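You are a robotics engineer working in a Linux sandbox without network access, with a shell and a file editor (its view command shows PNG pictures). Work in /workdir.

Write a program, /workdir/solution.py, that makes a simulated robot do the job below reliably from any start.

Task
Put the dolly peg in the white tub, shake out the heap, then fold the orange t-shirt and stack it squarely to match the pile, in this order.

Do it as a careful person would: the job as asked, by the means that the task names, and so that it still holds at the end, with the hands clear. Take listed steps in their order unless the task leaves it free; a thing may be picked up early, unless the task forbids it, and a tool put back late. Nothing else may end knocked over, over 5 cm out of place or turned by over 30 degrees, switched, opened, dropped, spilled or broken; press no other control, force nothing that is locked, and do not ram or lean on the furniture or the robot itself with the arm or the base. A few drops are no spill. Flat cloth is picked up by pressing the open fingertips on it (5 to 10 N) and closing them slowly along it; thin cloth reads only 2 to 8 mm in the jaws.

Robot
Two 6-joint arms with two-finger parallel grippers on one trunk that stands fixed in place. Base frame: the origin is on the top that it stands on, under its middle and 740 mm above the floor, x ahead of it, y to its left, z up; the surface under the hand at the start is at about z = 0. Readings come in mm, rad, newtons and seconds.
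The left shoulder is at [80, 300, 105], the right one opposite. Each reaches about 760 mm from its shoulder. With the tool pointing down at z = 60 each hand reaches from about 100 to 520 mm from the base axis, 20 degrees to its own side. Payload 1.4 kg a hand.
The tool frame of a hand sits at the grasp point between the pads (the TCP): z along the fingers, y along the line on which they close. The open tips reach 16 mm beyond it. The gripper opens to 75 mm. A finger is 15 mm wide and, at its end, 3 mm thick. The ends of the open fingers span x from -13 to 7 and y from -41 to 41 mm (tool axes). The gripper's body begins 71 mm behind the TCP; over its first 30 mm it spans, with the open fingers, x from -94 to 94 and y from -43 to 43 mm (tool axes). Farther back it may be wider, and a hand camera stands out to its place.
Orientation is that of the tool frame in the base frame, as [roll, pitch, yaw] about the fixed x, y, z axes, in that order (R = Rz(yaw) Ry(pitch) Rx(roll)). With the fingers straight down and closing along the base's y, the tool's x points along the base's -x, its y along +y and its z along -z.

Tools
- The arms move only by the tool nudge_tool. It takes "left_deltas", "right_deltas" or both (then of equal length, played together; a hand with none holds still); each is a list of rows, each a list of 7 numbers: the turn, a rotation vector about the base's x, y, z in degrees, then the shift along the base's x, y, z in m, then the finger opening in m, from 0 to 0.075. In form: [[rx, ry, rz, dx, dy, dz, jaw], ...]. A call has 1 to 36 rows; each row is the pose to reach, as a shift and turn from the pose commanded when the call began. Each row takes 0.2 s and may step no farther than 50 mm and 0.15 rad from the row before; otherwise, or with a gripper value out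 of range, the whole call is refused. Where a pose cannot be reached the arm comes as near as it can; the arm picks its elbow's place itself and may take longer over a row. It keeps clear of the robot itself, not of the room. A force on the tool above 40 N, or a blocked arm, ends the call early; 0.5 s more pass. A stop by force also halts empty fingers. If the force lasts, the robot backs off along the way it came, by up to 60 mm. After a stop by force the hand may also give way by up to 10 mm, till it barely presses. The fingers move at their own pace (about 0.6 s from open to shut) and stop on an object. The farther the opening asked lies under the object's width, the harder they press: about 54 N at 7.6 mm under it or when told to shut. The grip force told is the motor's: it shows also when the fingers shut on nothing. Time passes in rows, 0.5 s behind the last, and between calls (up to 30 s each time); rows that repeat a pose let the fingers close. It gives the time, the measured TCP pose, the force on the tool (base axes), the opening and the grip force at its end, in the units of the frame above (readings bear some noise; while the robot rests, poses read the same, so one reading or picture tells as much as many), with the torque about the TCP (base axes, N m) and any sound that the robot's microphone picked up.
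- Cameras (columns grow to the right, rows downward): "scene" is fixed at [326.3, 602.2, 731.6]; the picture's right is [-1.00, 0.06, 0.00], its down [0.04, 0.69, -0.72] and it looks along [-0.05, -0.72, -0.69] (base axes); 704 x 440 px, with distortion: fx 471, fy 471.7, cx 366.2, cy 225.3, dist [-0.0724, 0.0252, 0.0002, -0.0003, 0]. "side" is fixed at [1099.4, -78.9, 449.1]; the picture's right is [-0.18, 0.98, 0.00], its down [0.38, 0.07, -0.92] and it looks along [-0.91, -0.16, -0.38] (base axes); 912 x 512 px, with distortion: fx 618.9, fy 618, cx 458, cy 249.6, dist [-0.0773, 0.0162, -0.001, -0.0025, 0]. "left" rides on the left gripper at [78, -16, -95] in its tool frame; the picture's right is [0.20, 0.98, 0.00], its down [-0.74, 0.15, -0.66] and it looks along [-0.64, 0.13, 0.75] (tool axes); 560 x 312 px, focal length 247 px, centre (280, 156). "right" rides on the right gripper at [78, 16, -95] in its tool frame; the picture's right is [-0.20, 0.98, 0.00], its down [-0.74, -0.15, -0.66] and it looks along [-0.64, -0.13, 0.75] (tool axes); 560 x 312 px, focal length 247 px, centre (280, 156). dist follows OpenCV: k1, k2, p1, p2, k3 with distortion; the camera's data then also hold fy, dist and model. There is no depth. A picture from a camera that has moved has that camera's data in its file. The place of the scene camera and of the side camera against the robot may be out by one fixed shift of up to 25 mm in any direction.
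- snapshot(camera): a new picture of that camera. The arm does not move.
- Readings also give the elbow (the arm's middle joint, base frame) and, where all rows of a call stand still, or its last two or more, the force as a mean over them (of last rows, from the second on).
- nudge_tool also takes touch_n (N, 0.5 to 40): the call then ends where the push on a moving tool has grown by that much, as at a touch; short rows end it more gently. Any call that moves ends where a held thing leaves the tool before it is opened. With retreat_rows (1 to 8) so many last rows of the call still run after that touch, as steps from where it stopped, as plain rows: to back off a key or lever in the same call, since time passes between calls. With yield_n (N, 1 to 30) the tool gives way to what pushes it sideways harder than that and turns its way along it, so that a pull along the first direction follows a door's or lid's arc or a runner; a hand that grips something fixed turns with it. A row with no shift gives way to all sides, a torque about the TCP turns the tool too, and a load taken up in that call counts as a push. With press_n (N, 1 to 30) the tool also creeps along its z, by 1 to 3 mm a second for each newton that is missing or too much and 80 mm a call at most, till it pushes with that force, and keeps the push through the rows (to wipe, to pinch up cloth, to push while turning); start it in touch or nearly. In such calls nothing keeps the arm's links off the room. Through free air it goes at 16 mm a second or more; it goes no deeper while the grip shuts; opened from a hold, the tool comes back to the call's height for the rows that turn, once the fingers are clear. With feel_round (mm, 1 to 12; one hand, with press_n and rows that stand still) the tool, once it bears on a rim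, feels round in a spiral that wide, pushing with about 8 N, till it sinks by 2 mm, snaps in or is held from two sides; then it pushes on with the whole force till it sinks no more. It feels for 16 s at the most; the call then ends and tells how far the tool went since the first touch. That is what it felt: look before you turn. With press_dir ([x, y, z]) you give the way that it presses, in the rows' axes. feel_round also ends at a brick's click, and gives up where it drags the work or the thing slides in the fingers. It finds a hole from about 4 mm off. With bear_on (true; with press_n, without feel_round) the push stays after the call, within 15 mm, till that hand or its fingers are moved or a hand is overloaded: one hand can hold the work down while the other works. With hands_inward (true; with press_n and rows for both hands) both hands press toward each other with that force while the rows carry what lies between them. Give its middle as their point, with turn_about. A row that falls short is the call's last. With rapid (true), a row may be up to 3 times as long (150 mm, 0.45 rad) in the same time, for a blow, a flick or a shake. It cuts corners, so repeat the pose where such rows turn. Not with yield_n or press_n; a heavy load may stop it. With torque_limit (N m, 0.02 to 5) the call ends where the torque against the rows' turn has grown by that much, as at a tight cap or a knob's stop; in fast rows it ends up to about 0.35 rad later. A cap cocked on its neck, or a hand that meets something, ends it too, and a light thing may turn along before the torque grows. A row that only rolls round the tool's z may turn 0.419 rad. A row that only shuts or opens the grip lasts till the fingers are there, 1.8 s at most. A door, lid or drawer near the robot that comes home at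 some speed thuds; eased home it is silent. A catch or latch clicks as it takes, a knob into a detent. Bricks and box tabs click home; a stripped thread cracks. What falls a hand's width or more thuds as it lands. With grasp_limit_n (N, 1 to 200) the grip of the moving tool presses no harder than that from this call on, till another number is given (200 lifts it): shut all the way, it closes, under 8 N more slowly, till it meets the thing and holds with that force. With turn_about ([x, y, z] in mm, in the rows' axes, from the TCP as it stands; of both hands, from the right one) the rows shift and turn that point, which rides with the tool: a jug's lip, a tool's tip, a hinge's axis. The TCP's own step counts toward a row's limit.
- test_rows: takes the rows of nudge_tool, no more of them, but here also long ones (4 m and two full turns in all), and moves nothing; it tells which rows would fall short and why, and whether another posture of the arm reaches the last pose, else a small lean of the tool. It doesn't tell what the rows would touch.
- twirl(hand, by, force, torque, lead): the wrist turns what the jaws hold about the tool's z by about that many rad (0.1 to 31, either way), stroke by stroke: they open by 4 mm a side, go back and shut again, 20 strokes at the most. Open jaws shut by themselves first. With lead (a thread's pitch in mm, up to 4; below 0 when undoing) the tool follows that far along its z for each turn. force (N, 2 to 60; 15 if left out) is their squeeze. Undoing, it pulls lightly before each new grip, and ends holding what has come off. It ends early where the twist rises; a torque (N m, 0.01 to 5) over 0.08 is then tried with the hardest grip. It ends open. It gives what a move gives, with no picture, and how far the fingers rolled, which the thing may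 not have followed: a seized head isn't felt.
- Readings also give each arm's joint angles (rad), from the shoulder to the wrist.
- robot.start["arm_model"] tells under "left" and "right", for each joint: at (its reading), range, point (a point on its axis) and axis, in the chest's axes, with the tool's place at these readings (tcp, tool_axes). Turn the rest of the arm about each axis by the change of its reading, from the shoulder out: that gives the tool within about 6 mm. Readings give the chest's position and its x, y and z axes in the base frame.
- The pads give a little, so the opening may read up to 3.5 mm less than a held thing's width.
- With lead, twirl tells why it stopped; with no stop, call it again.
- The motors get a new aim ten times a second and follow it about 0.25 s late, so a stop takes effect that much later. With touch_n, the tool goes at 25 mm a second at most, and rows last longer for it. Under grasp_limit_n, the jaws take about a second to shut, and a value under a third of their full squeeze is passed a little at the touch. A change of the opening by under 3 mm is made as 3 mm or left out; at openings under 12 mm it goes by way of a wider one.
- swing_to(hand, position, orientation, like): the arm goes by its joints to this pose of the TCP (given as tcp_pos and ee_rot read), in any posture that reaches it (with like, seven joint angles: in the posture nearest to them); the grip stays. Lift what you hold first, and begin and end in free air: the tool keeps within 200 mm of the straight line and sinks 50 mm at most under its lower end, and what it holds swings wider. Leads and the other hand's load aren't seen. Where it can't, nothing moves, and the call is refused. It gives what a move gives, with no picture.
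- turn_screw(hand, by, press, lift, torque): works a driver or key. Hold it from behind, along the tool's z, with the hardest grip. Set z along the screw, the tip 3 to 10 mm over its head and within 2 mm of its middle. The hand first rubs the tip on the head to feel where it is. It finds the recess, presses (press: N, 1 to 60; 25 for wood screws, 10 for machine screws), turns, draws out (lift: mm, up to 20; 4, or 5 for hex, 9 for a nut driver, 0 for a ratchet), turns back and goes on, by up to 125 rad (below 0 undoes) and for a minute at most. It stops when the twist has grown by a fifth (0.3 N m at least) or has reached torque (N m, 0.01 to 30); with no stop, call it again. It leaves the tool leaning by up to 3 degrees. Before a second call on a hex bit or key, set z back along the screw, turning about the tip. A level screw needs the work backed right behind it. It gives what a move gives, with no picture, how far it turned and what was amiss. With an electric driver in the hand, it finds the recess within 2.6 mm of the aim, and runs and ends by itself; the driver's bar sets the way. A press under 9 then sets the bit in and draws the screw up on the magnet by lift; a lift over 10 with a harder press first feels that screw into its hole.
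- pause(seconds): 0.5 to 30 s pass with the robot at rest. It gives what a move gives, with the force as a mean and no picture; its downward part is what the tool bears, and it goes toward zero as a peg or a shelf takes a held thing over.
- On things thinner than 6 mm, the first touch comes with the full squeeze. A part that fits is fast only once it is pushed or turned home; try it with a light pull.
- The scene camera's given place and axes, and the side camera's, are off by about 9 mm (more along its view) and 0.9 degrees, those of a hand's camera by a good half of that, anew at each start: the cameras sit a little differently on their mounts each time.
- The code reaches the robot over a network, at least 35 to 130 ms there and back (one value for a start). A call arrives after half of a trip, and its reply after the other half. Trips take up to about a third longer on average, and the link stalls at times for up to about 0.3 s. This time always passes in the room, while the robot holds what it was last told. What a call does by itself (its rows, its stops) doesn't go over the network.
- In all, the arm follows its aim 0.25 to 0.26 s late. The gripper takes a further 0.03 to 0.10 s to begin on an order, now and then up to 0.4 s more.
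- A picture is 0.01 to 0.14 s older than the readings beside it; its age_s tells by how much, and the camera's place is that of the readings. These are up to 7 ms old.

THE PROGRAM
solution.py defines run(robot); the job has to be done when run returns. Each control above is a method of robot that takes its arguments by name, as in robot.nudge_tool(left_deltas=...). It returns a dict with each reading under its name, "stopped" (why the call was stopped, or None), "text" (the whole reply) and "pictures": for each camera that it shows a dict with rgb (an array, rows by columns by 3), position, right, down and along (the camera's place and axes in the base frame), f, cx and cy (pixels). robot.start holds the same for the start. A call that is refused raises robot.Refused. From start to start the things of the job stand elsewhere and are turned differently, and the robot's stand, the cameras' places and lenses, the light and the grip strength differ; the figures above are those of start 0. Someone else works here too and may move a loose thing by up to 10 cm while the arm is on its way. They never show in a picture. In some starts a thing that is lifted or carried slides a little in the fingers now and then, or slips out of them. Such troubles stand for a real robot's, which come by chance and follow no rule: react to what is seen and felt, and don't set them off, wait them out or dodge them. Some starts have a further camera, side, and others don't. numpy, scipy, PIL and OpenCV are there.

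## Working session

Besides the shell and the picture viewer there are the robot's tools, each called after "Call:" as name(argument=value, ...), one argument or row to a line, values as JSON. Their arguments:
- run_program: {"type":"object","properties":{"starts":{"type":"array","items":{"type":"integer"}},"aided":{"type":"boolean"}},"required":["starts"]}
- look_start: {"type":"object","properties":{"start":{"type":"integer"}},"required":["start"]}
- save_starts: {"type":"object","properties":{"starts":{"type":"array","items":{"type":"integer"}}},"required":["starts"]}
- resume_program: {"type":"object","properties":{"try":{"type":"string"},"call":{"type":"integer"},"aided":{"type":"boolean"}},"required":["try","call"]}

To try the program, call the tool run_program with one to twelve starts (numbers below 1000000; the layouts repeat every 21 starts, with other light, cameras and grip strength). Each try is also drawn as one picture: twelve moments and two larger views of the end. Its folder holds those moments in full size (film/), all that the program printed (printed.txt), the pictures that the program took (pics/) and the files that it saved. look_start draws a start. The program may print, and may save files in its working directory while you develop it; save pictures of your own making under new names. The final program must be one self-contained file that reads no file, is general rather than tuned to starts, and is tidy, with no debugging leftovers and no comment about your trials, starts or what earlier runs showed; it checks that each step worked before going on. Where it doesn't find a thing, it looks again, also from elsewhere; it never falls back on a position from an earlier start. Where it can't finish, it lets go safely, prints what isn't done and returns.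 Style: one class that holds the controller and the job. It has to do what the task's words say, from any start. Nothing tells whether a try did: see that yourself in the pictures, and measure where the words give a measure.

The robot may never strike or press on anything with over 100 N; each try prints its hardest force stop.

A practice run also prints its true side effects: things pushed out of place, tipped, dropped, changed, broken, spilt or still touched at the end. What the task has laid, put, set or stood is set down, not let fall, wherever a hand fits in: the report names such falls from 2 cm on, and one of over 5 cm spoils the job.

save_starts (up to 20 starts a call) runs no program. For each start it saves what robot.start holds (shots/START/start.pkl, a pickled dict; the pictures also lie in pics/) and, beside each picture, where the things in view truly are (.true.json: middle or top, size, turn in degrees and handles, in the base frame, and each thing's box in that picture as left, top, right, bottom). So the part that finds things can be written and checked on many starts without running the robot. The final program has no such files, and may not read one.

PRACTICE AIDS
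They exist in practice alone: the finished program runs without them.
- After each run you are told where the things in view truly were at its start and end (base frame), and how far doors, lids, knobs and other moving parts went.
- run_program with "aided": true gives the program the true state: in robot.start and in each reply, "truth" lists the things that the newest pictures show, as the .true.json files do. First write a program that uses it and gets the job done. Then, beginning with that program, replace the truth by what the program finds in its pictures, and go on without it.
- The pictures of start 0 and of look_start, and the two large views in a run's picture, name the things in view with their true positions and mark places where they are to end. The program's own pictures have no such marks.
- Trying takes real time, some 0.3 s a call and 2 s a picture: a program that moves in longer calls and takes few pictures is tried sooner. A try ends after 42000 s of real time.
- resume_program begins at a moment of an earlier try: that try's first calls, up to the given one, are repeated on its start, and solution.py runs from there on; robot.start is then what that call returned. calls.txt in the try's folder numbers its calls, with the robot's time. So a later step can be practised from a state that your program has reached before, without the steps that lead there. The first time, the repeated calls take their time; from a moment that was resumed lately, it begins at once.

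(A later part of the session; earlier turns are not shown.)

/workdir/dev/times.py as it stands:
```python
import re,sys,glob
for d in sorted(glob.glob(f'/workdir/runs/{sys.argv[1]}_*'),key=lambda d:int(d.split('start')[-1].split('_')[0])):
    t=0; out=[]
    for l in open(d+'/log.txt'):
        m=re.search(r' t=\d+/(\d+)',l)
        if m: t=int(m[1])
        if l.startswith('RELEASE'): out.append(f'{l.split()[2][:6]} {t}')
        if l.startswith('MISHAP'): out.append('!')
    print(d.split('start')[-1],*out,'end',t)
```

Call:
run_program(
  starts=[1,4,9,10,11,12,15,16,17,18,21,26],
  aided=true,
)

```text
start 1: the program ran to its end; ended at 634 s after 484 calls; force stops 4, the hardest at 47 N; side effects: none; picture: runs/055_start1/film.png
truly, at the start (base frame, mm): dolly peg middle [451.0, -272.0, 9.0], turned 3.0 degrees; dolly tub top [538.0, -276.0, 4.0], turned 2.0 degrees; orange t-shirt middle [236.0, -197.0, 32.0], its own corners (two of the hem, then the upper outer ends) [[240.0, -276.0, 1.0], [231.0, -204.0, 1.0], [334.0, -148.0, 1.0], [159.0, -252.0, 1.0]], the middle of its top edge [258.0, -113.0, 5.0], 21% lying open; white tub middle [538.0, -276.0, 23.0], turned 2.0 degrees; brass thumb nut middle [500.0, 336.0, -185.0], turned -180.0 degrees; brass thumb nut middle [554.0, 336.0, -185.0], turned -180.0 degrees; fretwork board middle [527.0, 228.0, -190.0], turned 180.0 degrees; brass thumb nut middle [608.0, 336.0, -185.0], turned -180.0 degrees; folded blue t-shirt middle [761.0, -186.0, 31.0], turned 28.0 degrees; folded white t-shirt middle [773.0, -184.0, 10.0], turned 25.0 degrees
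truly, at the end (base frame, mm): dolly peg middle [540.0, -274.0, 13.0], turned 0.0 degrees; dolly tub top [539.0, -268.0, 4.0], turned 1.0 degrees; orange t-shirt middle [754.0, -173.0, 55.0], its own corners (two of the hem, then the upper outer ends) [[663.0, -72.0, 44.0], [743.0, -57.0, 43.0], [761.0, -192.0, 43.0], [737.0, -134.0, 54.0]], the middle of its top edge [721.0, -90.0, 55.0], 30% lying open
cap=5600
misfit 18
351 a move was cut short
363 a move was cut short
375 a move was cut short
387 a move was cut short

start 4: the program ran to its end; ended at 603 s after 464 calls; force stops 2, the hardest at 55 N; side effects: none; picture: runs/055_start4/film.png
truly, at the start (base frame, mm): dolly peg middle [447.0, -279.0, 9.0], turned 13.0 degrees; dolly tub top [542.0, -308.0, 4.0], turned 4.0 degrees; orange t-shirt middle [236.0, -197.0, 32.0], its own corners (two of the hem, then the upper outer ends) [[240.0, -276.0, 1.0], [231.0, -204.0, 1.0], [334.0, -148.0, 1.0], [159.0, -252.0, 1.0]], the middle of its top edge [258.0, -113.0, 5.0], 21% lying open; white tub middle [542.0, -308.0, 23.0], turned 4.0 degrees; folded blue t-shirt middle [777.0, -206.0, 31.0], turned 20.0 degrees; folded white t-shirt middle [783.0, -204.0, 10.0], turned 18.0 degrees; slab glass board middle [97.0, 228.0, -196.0], turned 180.0 degrees
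truly, at the end (base frame, mm): dolly peg middle [549.0, -300.0, 13.0], turned 6.0 degrees; dolly tub top [546.0, -298.0, 4.0], turned 5.0 degrees; orange t-shirt middle [779.0, -194.0, 57.0], its own corners (two of the hem, then the upper outer ends) [[699.0, -114.0, 43.0], [783.0, -98.0, 43.0], [760.0, -195.0, 48.0], [759.0, -172.0, 51.0]], the middle of its top edge [764.0, -88.0, 51.0], 30% lying open
cap=5600
misfit 23
354 a move was cut short
364 a move was cut short

start 9: the program ran to its end; ended at 634 s after 480 calls; force stops 2, the hardest at 230 N; side effects: none; picture: runs/055_start9/film.png
truly, at the start (base frame, mm): dolly peg middle [439.0, -282.0, 9.0], turned 26.0 degrees; dolly tub top [551.0, -314.0, 4.0], turned -8.0 degrees; orange t-shirt middle [236.0, -197.0, 32.0], its own corners (two of the hem, then the upper outer ends) [[240.0, -276.0, 1.0], [231.0, -204.0, 1.0], [334.0, -148.0, 1.0], [159.0, -252.0, 1.0]], the middle of its top edge [258.0, -113.0, 5.0], 21% lying open; white tub middle [551.0, -314.0, 23.0], turned -8.0 degrees; fretwork board middle [527.0, 228.0, -190.0], turned 180.0 degrees; folded blue t-shirt middle [774.0, -156.0, 31.0], turned -19.0 degrees; folded white t-shirt middle [779.0, -161.0, 10.0], turned -22.0 degrees
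truly, at the end (base frame, mm): dolly peg middle [561.0, -303.0, 13.0], turned -13.0 degrees; dolly tub top [553.0, -305.0, 4.0], turned -8.0 degrees; orange t-shirt middle [779.0, -158.0, 54.0], its own corners (two of the hem, then the upper outer ends) [[795.0, -81.0, 45.0], [789.0, -112.0, 43.0], [779.0, -155.0, 49.0], [793.0, -94.0, 46.0]], the middle of its top edge [834.0, -54.0, 48.0], 32% lying open
cap=5600
misfit 22
393 a move was cut short
402 a move was cut short

start 10: the program ran to its end; ended at 496 s after 381 calls; force stops 1, the hardest at 60 N; side effects: none; picture: runs/055_start10/film.png
truly, at the start (base frame, mm): dolly peg middle [438.0, -308.0, 9.0], turned 5.0 degrees; dolly tub top [544.0, -263.0, 4.0], turned 9.0 degrees; orange t-shirt middle [254.0, -203.0, 32.0], its own corners (two of the hem, then the upper outer ends) [[250.0, -124.0, 1.0], [259.0, -196.0, 1.0], [156.0, -252.0, 1.0], [331.0, -148.0, 1.0]], the middle of its top edge [232.0, -287.0, 5.0], 21% lying open; white tub middle [544.0, -263.0, 23.0], turned 9.0 degrees; folded blue t-shirt middle [730.0, -194.0, 31.0], turned 8.0 degrees; folded white t-shirt middle [733.0, -192.0, 10.0], turned 5.0 degrees
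truly, at the end (base frame, mm): dolly peg middle [551.0, -246.0, 13.0], turned 9.0 degrees; dolly tub top [549.0, -252.0, 4.0], turned 9.0 degrees; orange t-shirt middle [728.0, -202.0, 53.0], its own corners (two of the hem, then the upper outer ends) [[629.0, -76.0, 2.0], [691.0, -104.0, 43.0], [706.0, -227.0, 48.0], [710.0, -256.0, 43.0]], the middle of its top edge [729.0, -116.0, 55.0], 32% lying open
cap=5600
misfit 16
300 a move was cut short

start 11: the program ran to its end; ended at 612 s after 465 calls; force stops 2, the hardest at 40 N; side effects: none; picture: runs/055_start11/film.png
truly, at the start (base frame, mm): dolly peg middle [450.0, -237.0, 9.0], turned 7.0 degrees; dolly tub top [557.0, -298.0, 4.0], turned 8.0 degrees; orange t-shirt middle [236.0, -197.0, 32.0], its own corners (two of the hem, then the upper outer ends) [[240.0, -276.0, 1.0], [231.0, -204.0, 1.0], [334.0, -148.0, 1.0], [159.0, -252.0, 1.0]], the middle of its top edge [258.0, -113.0, 5.0], 21% lying open; white tub middle [557.0, -298.0, 23.0], turned 8.0 degrees; folded blue t-shirt middle [777.0, -220.0, 31.0], turned 28.0 degrees; folded white t-shirt middle [788.0, -218.0, 10.0], turned 25.0 degrees
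truly, at the end (base frame, mm): dolly peg middle [565.0, -296.0, 13.0], turned 7.0 degrees; dolly tub top [559.0, -291.0, 4.0], turned 8.0 degrees; orange t-shirt middle [777.0, -209.0, 56.0], its own corners (two of the hem, then the upper outer ends) [[729.0, -90.0, 43.0], [802.0, -107.0, 43.0], [781.0, -235.0, 43.0], [790.0, -156.0, 43.0]], the middle of its top edge [770.0, -113.0, 49.0], 30% lying open
cap=5600
misfit 17
350 a move was cut short
364 a move was cut short

start 12: the program ran to its end; ended at 644 s after 473 calls; force stops 3, the hardest at 40 N; side effects: none; picture: runs/055_start12/film.png
truly, at the start (base frame, mm): dolly peg middle [434.0, -232.0, 9.0], turned -15.0 degrees; dolly tub top [554.0, -295.0, 4.0], turned -9.0 degrees; orange t-shirt middle [236.0, -197.0, 32.0], its own corners (two of the hem, then the upper outer ends) [[240.0, -276.0, 1.0], [231.0, -204.0, 1.0], [334.0, -148.0, 1.0], [159.0, -252.0, 1.0]], the middle of its top edge [258.0, -113.0, 5.0], 21% lying open; white tub middle [554.0, -295.0, 23.0], turned -9.0 degrees; folded blue t-shirt middle [762.0, -174.0, 31.0], turned 11.0 degrees; folded white t-shirt middle [764.0, -172.0, 10.0], turned 9.0 degrees
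truly, at the end (base frame, mm): dolly peg middle [563.0, -287.0, 13.0], turned 171.0 degrees; dolly tub top [559.0, -288.0, 4.0], turned -8.0 degrees; orange t-shirt middle [788.0, -191.0, 50.0], its own corners (two of the hem, then the upper outer ends) [[742.0, -64.0, 45.0], [833.0, -92.0, 52.0], [762.0, -215.0, 50.0], [798.0, -190.0, 48.0]], the middle of its top edge [806.0, -92.0, 49.0], 32% lying open
cap=5600
misfit 19
367 a move was cut short
381 a move was cut short
395 a move was cut short

start 15: the program ran to its end; ended at 637 s after 467 calls; force stops 0; side effects: none; picture: runs/055_start15/film.png
truly, at the start (base frame, mm): dolly peg middle [436.0, -306.0, 9.0], turned -25.0 degrees; dolly tub top [548.0, -285.0, 4.0], turned 10.0 degrees; orange t-shirt middle [236.0, -197.0, 32.0], its own corners (two of the hem, then the upper outer ends) [[240.0, -276.0, 1.0], [231.0, -204.0, 1.0], [334.0, -148.0, 1.0], [159.0, -252.0, 1.0]], the middle of its top edge [258.0, -113.0, 5.0], 21% lying open; white tub middle [548.0, -285.0, 23.0], turned 10.0 degrees; folded blue t-shirt middle [770.0, -155.0, 31.0], turned -17.0 degrees; folded white t-shirt middle [778.0, -159.0, 10.0], turned -19.0 degrees
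truly, at the end (base frame, mm): dolly peg middle [558.0, -278.0, 13.0], turned -173.0 degrees; dolly tub top [555.0, -275.0, 4.0], turned 9.0 degrees; orange t-shirt middle [761.0, -173.0, 55.0], its own corners (two of the hem, then the upper outer ends) [[723.0, -61.0, 53.0], [824.0, -79.0, 43.0], [741.0, -168.0, 43.0], [758.0, -158.0, 47.0]], the middle of its top edge [792.0, -70.0, 48.0], 29% lying open
cap=5600
misfit 16

start 16: the program ran to its end; ended at 882 s after 631 calls; force stops 5, the hardest at 53 N; side effects: dolly tub was pushed out of place; picture: runs/055_start16/film.png
truly, at the start (base frame, mm): dolly peg middle [444.0, -259.0, 9.0], turned -5.0 degrees; dolly tub top [554.0, -298.0, 4.0], turned 15.0 degrees; orange t-shirt middle [236.0, -197.0, 32.0], its own corners (two of the hem, then the upper outer ends) [[240.0, -276.0, 1.0], [231.0, -204.0, 1.0], [334.0, -148.0, 1.0], [159.0, -252.0, 1.0]], the middle of its top edge [258.0, -113.0, 5.0], 21% lying open; white tub middle [554.0, -298.0, 23.0], turned 15.0 degrees; folded blue t-shirt middle [765.0, -226.0, 31.0], turned -3.0 degrees; folded white t-shirt middle [776.0, -228.0, 10.0], turned -5.0 degrees
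truly, at the end (base frame, mm): dolly peg middle [218.0, -354.0, 13.0], turned -94.0 degrees; dolly tub top [216.0, -351.0, 4.0], turned -91.0 degrees; orange t-shirt middle [370.0, 69.0, 21.0], its own corners (two of the hem, then the upper outer ends) [[300.0, -44.0, 2.0], [435.0, -114.0, 17.0], [408.0, 22.0, 7.0], [356.0, 70.0, 1.0]], the middle of its top edge [339.0, 202.0, 2.0], 31% lying open; white tub middle [216.0, -351.0, 23.0], turned -91.0 degrees
cap=5600
misfit 29
490 None
513 a move was cut short
526 a move was cut short
541 a move was cut short
551 a move was cut short
563 a move was cut short
Stopped: dev time
625 None
Not done: shake out, fold and stack the shirt

start 17: the program ran to its end; ended at 748 s after 540 calls; force stops 0; side effects: dolly tub was pushed out of place; picture: runs/055_start17/film.png
truly, at the start (base frame, mm): dolly peg middle [458.0, -271.0, 9.0], turned 7.0 degrees; dolly tub top [545.0, -275.0, 4.0], turned 1.0 degrees; orange t-shirt middle [236.0, -197.0, 32.0], its own corners (two of the hem, then the upper outer ends) [[240.0, -276.0, 1.0], [231.0, -204.0, 1.0], [334.0, -148.0, 1.0], [159.0, -252.0, 1.0]], the middle of its top edge [258.0, -113.0, 5.0], 21% lying open; white tub middle [545.0, -275.0, 23.0], turned 1.0 degrees; brass thumb nut middle [446.0, 336.0, -185.0], turned -180.0 degrees; brass thumb nut middle [500.0, 336.0, -185.0], turned -180.0 degrees; round pocket frame middle [312.0, 218.0, -180.0], turned -180.0 degrees; brass thumb nut middle [554.0, 336.0, -185.0], turned -180.0 degrees; fretwork board middle [527.0, 228.0, -190.0], turned 180.0 degrees; folded blue t-shirt middle [748.0, -221.0, 31.0], turned 20.0 degrees; green glass wedge middle [167.0, 312.0,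 -183.0], turned 96.0 degrees; folded white t-shirt middle [753.0, -218.0, 10.0], turned 17.0 degrees; red glass wedge middle [97.0, 312.0, -183.0], turned -76.0 degrees; slab glass board middle [97.0, 228.0, -196.0], turned 180.0 degrees
truly, at the end (base frame, mm): dolly peg middle [243.0, -343.0, 13.0], turned -91.0 degrees; dolly tub top [244.0, -342.0, 4.0], turned -91.0 degrees; orange t-shirt middle [295.0, 56.0, 7.0], its own corners (two of the hem, then the upper outer ends) [[382.0, 60.0, 18.0], [267.0, 250.0, 7.0], [484.0, 171.0, 4.0], [250.0, -138.0, 21.0]], the middle of its top edge [406.0, -73.0, 2.0], 61% lying open; white tub middle [244.0, -342.0, 23.0], turned -91.0 degrees
cap=5600
misfit 26
358 None
377 None
Stopped: dev time
533 None
Not done: shake out, fold and stack the shirt

start 18: the program ran to its end; ended at 610 s after 468 calls; force stops 1, the hardest at 57 N; side effects: none; picture: runs/055_start18/film.png
truly, at the start (base frame, mm): dolly peg middle [450.0, -252.0, 9.0], turned 2.0 degrees; dolly tub top [542.0, -285.0, 4.0], turned -6.0 degrees; orange t-shirt middle [236.0, -197.0, 32.0], its own corners (two of the hem, then the upper outer ends) [[240.0, -276.0, 1.0], [231.0, -204.0, 1.0], [334.0, -148.0, 1.0], [159.0, -252.0, 1.0]], the middle of its top edge [258.0, -113.0, 5.0], 21% lying open; white tub middle [542.0, -285.0, 23.0], turned -6.0 degrees; folded blue t-shirt middle [770.0, -180.0, 31.0], turned 14.0 degrees; folded white t-shirt middle [772.0, -178.0, 10.0], turned 11.0 degrees; slab glass board middle [97.0, 228.0, -196.0], turned 180.0 degrees
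truly, at the end (base frame, mm): dolly peg middle [550.0, -274.0, 13.0], turned -10.0 degrees; dolly tub top [547.0, -276.0, 4.0], turned -6.0 degrees; orange t-shirt middle [767.0, -190.0, 55.0], its own corners (two of the hem, then the upper outer ends) [[672.0, -96.0, 43.0], [763.0, -89.0, 43.0], [744.0, -219.0, 43.0], [728.0, -157.0, 52.0]], the middle of its top edge [752.0, -84.0, 50.0], 30% lying open
cap=5600
misfit 16
355 a move was cut short

start 21: the program ran to its end; ended at 563 s after 411 calls; force stops 2, the hardest at 45 N; side effects: none; picture: runs/055_start21/film.png
truly, at the start (base frame, mm): dolly peg middle [442.0, -236.0, 9.0], turned -20.0 degrees; dolly tub top [552.0, -265.0, 4.0], turned -1.0 degrees; orange t-shirt middle [254.0, -203.0, 32.0], its own corners (two of the hem, then the upper outer ends) [[250.0, -124.0, 1.0], [259.0, -196.0, 1.0], [156.0, -252.0, 1.0], [331.0, -148.0, 1.0]], the middle of its top edge [232.0, -287.0, 5.0], 21% lying open; white tub middle [552.0, -265.0, 23.0], turned -1.0 degrees; folded blue t-shirt middle [807.0, -180.0, 31.0], turned -5.0 degrees; folded white t-shirt middle [819.0, -182.0, 10.0], turned -7.0 degrees
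truly, at the end (base frame, mm): dolly peg middle [564.0, -263.0, 13.0], turned 179.0 degrees; dolly tub top [557.0, -260.0, 4.0], turned 0.0 degrees; orange t-shirt middle [826.0, -230.0, 56.0], its own corners (two of the hem, then the upper outer ends) [[810.0, -65.0, 35.0], [885.0, -150.0, 43.0], [792.0, -218.0, 43.0], [796.0, -281.0, 57.0]], the middle of its top edge [887.0, -168.0, 72.0], 29% lying open
cap=5600
misfit 22
308 a move was cut short
324 a move was cut short

start 26: the program ran to its end; ended at 588 s after 426 calls; force stops 1, the hardest at 40 N; side effects: none; picture: runs/055_start26/film.png
truly, at the start (base frame, mm): dolly peg middle [454.0, -317.0, 9.0], turned 17.0 degrees; dolly tub top [552.0, -258.0, 4.0], turned -1.0 degrees; orange t-shirt middle [254.0, -203.0, 32.0], its own corners (two of the hem, then the upper outer ends) [[250.0, -124.0, 1.0], [259.0, -196.0, 1.0], [156.0, -252.0, 1.0], [331.0, -148.0, 1.0]], the middle of its top edge [232.0, -287.0, 5.0], 21% lying open; white tub middle [552.0, -258.0, 23.0], turned -1.0 degrees; folded blue t-shirt middle [797.0, -202.0, 31.0], turned -3.0 degrees; folded white t-shirt middle [808.0, -204.0, 10.0], turned -6.0 degrees
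truly, at the end (base frame, mm): dolly peg middle [559.0, -246.0, 13.0], turned -4.0 degrees; dolly tub top [555.0, -247.0, 4.0], turned -1.0 degrees; orange t-shirt middle [816.0, -225.0, 55.0], its own corners (two of the hem, then the upper outer ends) [[819.0, -101.0, 24.0], [808.0, -142.0, 43.0], [841.0, -144.0, 42.0], [759.0, -286.0, 54.0]], the middle of its top edge [835.0, -133.0, 61.0], 28% lying open
cap=5600
misfit 21
341 a move was cut short
```

```bash
cd /workdir; python3 dev/times.py 055; python3 dev/strokes.py 055 9 1 21 | cut -c1-150; sed -n '/STROKE shove/,$p' runs/055_start9/log.txt | grep -E 'shove|stopped' | grep -v '^ *>' | sed -E 's/shove<m t=[0-9/]*//; s/\(right hand\): the force on the tool passed its limit//; s/\(the readings.*measured one//' | cut -c1-110 | head -24
```

```text
1 shake_ 1541 spread 2003 spread 2529 spread 2972 halve 3296 lay_on 3815 end 4387
4 shake_ 1498 spread 2029 spread 2522 spread 2949 halve 3239 lay_on 3810 end 4359
9 shake_ 1611 spread 2115 spread 2559 spread 2982 spread 3330 halve 3632 lay_on 4381 end 4859
10 shake_ 1573 spread 2083 halve 2561 lay_on 3060 end 3572
11 shake_ 1472 spread 2047 spread 2427 spread 2812 halve 3250 lay_on 3848 end 4489
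12 shake_ 1650 spread 2180 spread 2622 spread 3099 halve 3442 lay_on 4087 end 4699
15 shake_ 1761 spread 2312 spread 2710 spread 3100 spread 3464 halve 3820 lay_on 4510 end 4998
16 shake_ 1667 spread 2207 spread 2659 spread 3110 spread 3554 spread 4045 shake_ 4742 spread 5030 halve 5298 lay_on 5771 ! put_do 6084 ! put_do 6322 end 6329
17 shake_ 1556 spread 1973 spread 2424 spread 2879 halve 3185 lay_on 3700 ! put_do 4071 ! put_do 4647 shake_ 5346 shake_ 5791 ! put_do 5813 end 5821
18 shake_ 1529 spread 1985 spread 2441 spread 2963 halve 3350 lay_on 3932 end 4740
21 shake_ 1578 spread 2093 halve 2470 lay_on 3129 end 3621
26 shake_ 1703 shake_ 2649 spread 3029 halve 3368 lay_on 3969 end 4570
-- 1
HOME (756,-187) 119 (224,191)
laid -> blue 441,-171,10 white +3,+2,-2 orange -98..82 -106..110
shove (425,-179) 96 (237,218) -> blue 441,-171,10 white +3,+2,-2 orange -98..81 -106..109 w0. z -1 21 5 8
shove (424,-178) 95 (237,217) -> blue 441,-171,10 white +3,+2,-2 orange -98..81 -106..109 w0. z 1 20
shove (424,-178) 96 (236,217) -> blue 441,-171,10 white +3,+2,-2 orange -98..81 -106..109 w0. z 0 18
shove (422,-179) 94 (236,217) -> blue 441,-171,10 white +3,+2,-2 orange -98..81 -106..109 w0. z 0 19
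shove (424,-179) 95 (235,219) -> blue 513,-179,-16 white +8,-2,-2 orange -97..82 -107..107 w0. z 2 25 10 8 9 7 11 11
shove (496,-188) 72 (242,214) -> blue 582,-188,-3 white +10,-1,-3 orange -97..82 -107..108 w0. z 2 22 12 10 9 10 11 7
shove (566,-197) 83 (236,216) -> blue 664,-185,8 white +3,+2,-3 orange -97..83 -107..108 w0. z 1 20 9 16 12 7 5 7 9
shove (651,-195) 94 (238,218) -> blue 750,-157,28 white +10,-3,-3 orange -97..82 -107..108 w0. z 2 18 14 14 7 6 9 10 12
-- 9
HOME (777,-161) 73 (223,184)
laid -> blue 437,-171,-10 white +15,+1,-3 orange -86..88 -94..111
shove (441,-180) 83 (250,220) -> blue 511,-163,15 white +2,+3,-3 orange -85..88 -94..111 w0. z 3 26 12 12 12 9 12 13
shove (522,-175) 104 (244,222) -> blue 511,-163,15 white +2,+3,-3 orange -85..88 -94..111 w0. z 
shove (518,-172) 112 (251,217) -> blue 511,-163,15 white +2,+3,-3 orange -85..88 -94..111 w0. z 
shove (518,-173) 111 (250,217) -> blue 600,-141,1 white -5,+0,-1 orange -85..97 -94..104 w0. z 6 31 14 12 13 15 18 20
shove (607,-154) 94 (248,218) -> blue 696,-132,2 white -5,+1,-2 orange -85..97 -94..105 w0. z -2 16 8 9 1 2 8 7
shove (703,-144) 96 (252,216) -> blue 777,-150,-26 white -7,-4,-2 orange -85..90 -94..108 w0. z -2 15 8 9 5 7 7 9
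-- 21
HOME (811,-167) 88 (231,187)
laid -> blue 420,-178,3 white +10,-1,-3 orange -82..89 -115..118
shove (432,-171) 92 (260,199) -> blue 420,-178,3 white +10,-1,-3 orange -82..89 -115..118 w0. z -5 11
shove (427,-176) 89 (262,196) -> blue 470,-174,3 white -19,-1,-1 orange -58..112 -117..106 w0. z -3 16 1 4 5 0
shove (492,-166) 94 (257,205) -> blue 610,-180,-8 white -11,-3,+0 orange -59..103 -115..117 w0. z -3 13 2 0 4 8 5 6 5
shove (630,-171) 85 (256,205) -> blue 734,-176,4 white -20,+0,-1 orange -59..103 -116..118 w0. z -2 17 7 6 2 5 8 7 8
shove (752,-162) 97 (256,214) -> blue 813,-197,-24 white -20,-7,-1 orange -59..103 -116..116 w0. z -3 7 6 5 6 8 8
STROKE shove pile (441,-180) 83 (250,220)
[376]   |r (291,-201,30) e(-4,-1,-5) F(0,0,2) w=0.0
[377]   |r (290,-202,3) e(29,12,28) F(-2,4,13) w=0.0
[378]   |r (294,-197,26) e(5,3,7) F(-2,0,-1) w=0.0
[379]   |r (314,-200,12) e(0,2,1) F(-3,2,1) w=0.0
[380]   |r (329,-205,12) e(2,0,1) F(-3,2,3) w=0.0
[381]   |r (350,-205,12) e(1,2,2) F(-6,4,6) w=0.0
[382]   |r (377,-214,9) e(-2,2,-1) F(-5,2,3) w=0.0
[383]   |r (412,-223,12) e(0,1,0) F(-6,0,3) w=0.0
[384]   |r (440,-226,13) e(-1,5,2) F(-4,1,3) w=0.0
[385]   |r (414,-226,28) e(1,3,3) F(2,-2,0) w=0.0
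STROKE shove pile (522,-175) 104 (244,222)
[393]  stopped in row 7  at 230 N  |r (366,-203,20) e(0,0,0) F(0,0,-1) w=0.0
STROKE shove pile (518,-172) 112 (251,217)
[402]  stopped in row 7  at 148 N  |r (358,-201,21) e(0,0,0) F(-2,0,-1) w=0.0
STROKE shove pile (518,-173) 111 (250,217)
[411]   |r (374,-201,30) e(-2,-1,-5) F(0,-1,2) w=0.0
[412]   |r (376,-203,6) e(35,7,33) F(1,2,11) w=0.4
[413]   |r (378,-200,31) e(7,1,9) F(0,2,0) w=0.0
[414]   |r (395,-195,14) e(1,-1,-1) F(-2,-2,0) w=0.0
[415]   |r (404,-188,12) e(-1,0,-2) F(-2,0,0) w=0.0
[416]   |r (428,-181,13) e(-2,-1,-3) F(-4,-2,0) w=0.0
[417]   |r (455,-168,15) e(-2,-2,-1) F(-4,-2,1) w=0.0
[418]   |r (481,-153,18) e(-1,0,2) F(-6,-1,3) w=0.0
```

```bash
cd /workdir; ls; wc -l src/*.py; cat src/80_pile.py
```

```text
backup
dev
pics
queue.txt
runs
shots
solution.py
src
start0
view
   90 src/00_head.py
  134 src/10_kin.py
  158 src/20_motion.py
  220 src/30_vision.py
  117 src/40_peg.py
  152 src/50_cloth.py
  173 src/60_unfold.py
   86 src/70_fold.py
  134 src/80_pile.py
  109 src/90_job.py
 1373 total

    # ---- The pile ----

    def find_pile(self, views, collar=None):
        """The pile, bare or with the shirt on it, and the heading of its collar: near to a given one, else away from its star."""
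        for colours, height in ((['blue'], PILE), (['blue', 'orange'], PILE + PACKET)):
            for outline in self.outlines(self.chart(views, colours, height - 8), 15000):
                pile = {**self.box(outline), 'height': height}
                if 200 < pile['length'] < 320 and 165 < pile['width'] < 270:
                    if collar is None:
                        star = self.inside(cv2.convexHull(outline), 14) & (self.chart(views, ['white'], PILE) > 0.5)
                        if star.sum() < 50 or height > PILE:
                            continue
                        collar = self.heading(pile['centre'] - ORIGIN - CELL * np.argwhere(star).mean(0)[::-1])
                    return {**pile, 'along': collar + self.wrap(4 * (pile['along'] - collar)) / 4}
        return None

    def look_at_pile(self, pile):
        self.blocks['pile'] = pile
        self.blocks['pile'] = self.search('pile', lambda views: self.find_pile(views, pile['along']), pile['centre'])
        return self.blocks['pile']

    def plan_drag(self, pile, goal):
        """The way of a fingertip on the pile's top that draws it toward a goal, following like a trailer.

        Points in the plane are complex numbers here.
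        """
        step = complex(*(goal['centre'] - pile['centre']))
        step *= min(1, STROKE / abs(step)) / 4
        a, b = np.mgrid[-1:1:21j, -1:1:21j].reshape(2, -1)
        grip = a * (pile['length'] / 2 - 48) + 1j * b * (pile['width'] / 2 - 38)
        turn, way = np.full(len(grip), pile['along']), []
        for count in range(5):
            arm = grip * np.exp(1j * turn)
            way.append(complex(*pile['centre']) + count * step + arm)
            turn = turn + (count < 4) * (arm.conj() * step).imag / GYRATION ** 2
        over = abs(way[0] - complex(BASE_X, -BASE_Y)) - REACH
        cost = (90 * abs(self.wrap(turn - goal['along'])) + 3 * np.maximum(abs(a), abs(b)) ** 4 + 0.02 * abs(grip)
                + 5 * np.maximum(over, 0) + 0.3 * np.maximum(over + 60, 0))
        way = np.array(way)[:, cost.argmin()]
        return np.c_[way.real, way.imag]

    def drag(self, pile, goal):
        """Draws the pile one stroke toward a goal, with the shut fingers pressed steeply on its top; gives how far they went."""
        way, height = self.plan_drag(pile, goal), pile['height'] - 4
        axes = self.euler('ZYZ', self.heading(way[0] - [BASE_X, -BASE_Y]), PI / 2 + 1.1, 1.9)

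        def at(point, above=0.0):
            return self.posture('right', np.append(point, height + above), axes, ahead=TIP, floor=20.0)

        on, force = [at(point) for point in way], PRESS * np.append(0.5 * self.unit(self.heading(way[-1] - way[0])), -1)
        self.move({'right': [at(way[0], 110), at(way[0], 40)]}, {'right': 0.0}, step=90, hold=1)
        self.move({'right': [at(way[0], 12), on[0], on[0] + self.load('right', on[0], -PRESS * UP)]}, step=16, hold=1)
        if abs(self.tips('right')[2] - height) > 20:
            raise Mishap('the fingers have come down on something else')
        self.move({'right': [q + self.load('right', q, force) for q in on]}, step=14, hold=1)
        self.move({'right': [on[-1], at(way[-1], 25)]})
        return way[-1] - way[0]

    def plan_shove(self, pile, goal):
        """The way of a fingertip on the pile's near side that steers it toward a goal, and that side's inward heading."""
        rest, half = goal['centre'] - pile['centre'], goal['width'] / 2
        count = int(np.linalg.norm(rest) / STROKE) + 1

        def misses(x):
            length, twists = x[0], x[0] * x[1:] / 280
            headings = pile['along'] - PI / 2 + twists.cumsum() - twists / 2
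            return np.r_[length * self.unit(headings).sum(1) - rest,
                         55 * self.wrap(pile['along'] + twists.sum() - goal['along']), 4 * x[1:]]

        bounds = np.r_[8, -np.ones(count)], np.r_[1.1 * STROKE, np.ones(count)]
        length, steer = least_squares(misses, np.mean(bounds, 0), bounds=bounds).x[:2]
        twist, aside = length * steer / 280, -GYRATION ** 2 * steer / 280
        inward = pile['along'] + twist / 2 - PI / 2
        gone = np.r_[-STANDOFF, -32, -18, np.linspace(5, length, 2 + int(length / 30))]
        part = np.maximum(gone, 0) / length
        turn = pile['along'] + part * twist
        way = np.outer(length * self.unit(inward), part) + aside * self.unit(turn)
        return pile['centre'] + (way + (half - np.minimum(gone, 0)) * self.unit(turn + PI / 2)).T, inward

    def shove(self, pile, goal):
        """Pushes the lowest shirt one stroke toward a goal, in short moves that each make up for what the last has missed.

        The fingertips first feel for the table and then keep just off it. Gives how far they went.
        """
        way, inward = self.plan_shove(pile, goal)
        heading = inward + np.clip(self.heading(way[-1] - [BASE_X, -BASE_Y]) - inward, -0.3, 0.3)
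        axes, miss = self.euler('ZYZ', heading, PI / 2 + 0.8, 1.8), np.zeros(3)

        def at(point):
            return self.posture('right', point, axes, ahead=TIP, floor=10.0)

        self.move({'right': [at(np.append(way[0], z)) for z in (140, 35)]}, {'right': 0.0}, step=90, hold=1)
        q = at(np.append(way[0], 9))
        self.move({'right': [q, q + self.load('right', q, -7 * UP)]}, step=12, hold=1)
        table = self.tips('right')[2]
        if table > 16:
            raise Mishap('the fingers have come down on something else')
        self.move({'right': at(np.append(way[0] - 6 * self.unit(inward), table + 15))}, hold=1)
        for point in np.c_[way[1:], np.full(len(way) - 1, table + 8)]:
            self.move({'right': at(point + miss)}, step=12)
            miss = np.clip(miss + (point - self.tips('right')) * [0.8, 0.8, 0.6], -15, 15)
        self.move({'right': at(point + np.append(-28 * self.unit(inward), 14))})
        return way[-1] - way[3]

    def stroke(self, move, goal):
        """Makes one stroke on the pile, and looks where it has got to."""
        pile = self.blocks.pop('pile')
        try:
            pile = {**pile, 'centre': pile['centre'] + move(pile, goal)}
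        except Mishap:
            pass
        self.look_at_pile(pile)

    def fetch_pile(self, goal):
        """Draws the pile to where both hands reach over it."""
        self.look_at_pile(self.blocks['pile'])
        for _ in range(9):
            if np.linalg.norm(goal['centre'] - self.blocks['pile']['centre']) < 24:
                return self.blocks['pile']
            self.stroke(self.drag, goal)
        raise RuntimeError('the pile could not be brought within reach')

    def return_pile(self):
        """Pushes the pile back to its place."""
        home = self.homes['pile']
        self.travel({'left': PARK})
        self.look_at_pile(self.blocks['pile'])
        for _ in range(10):
            pile = self.blocks['pile']
            if (home['centre'] - pile['centre']) @ self.unit(pile['along'] - PI / 2) < 14:
                return
            self.stroke(self.shove, home)
        raise RuntimeError('the pile could not be pushed back')
```

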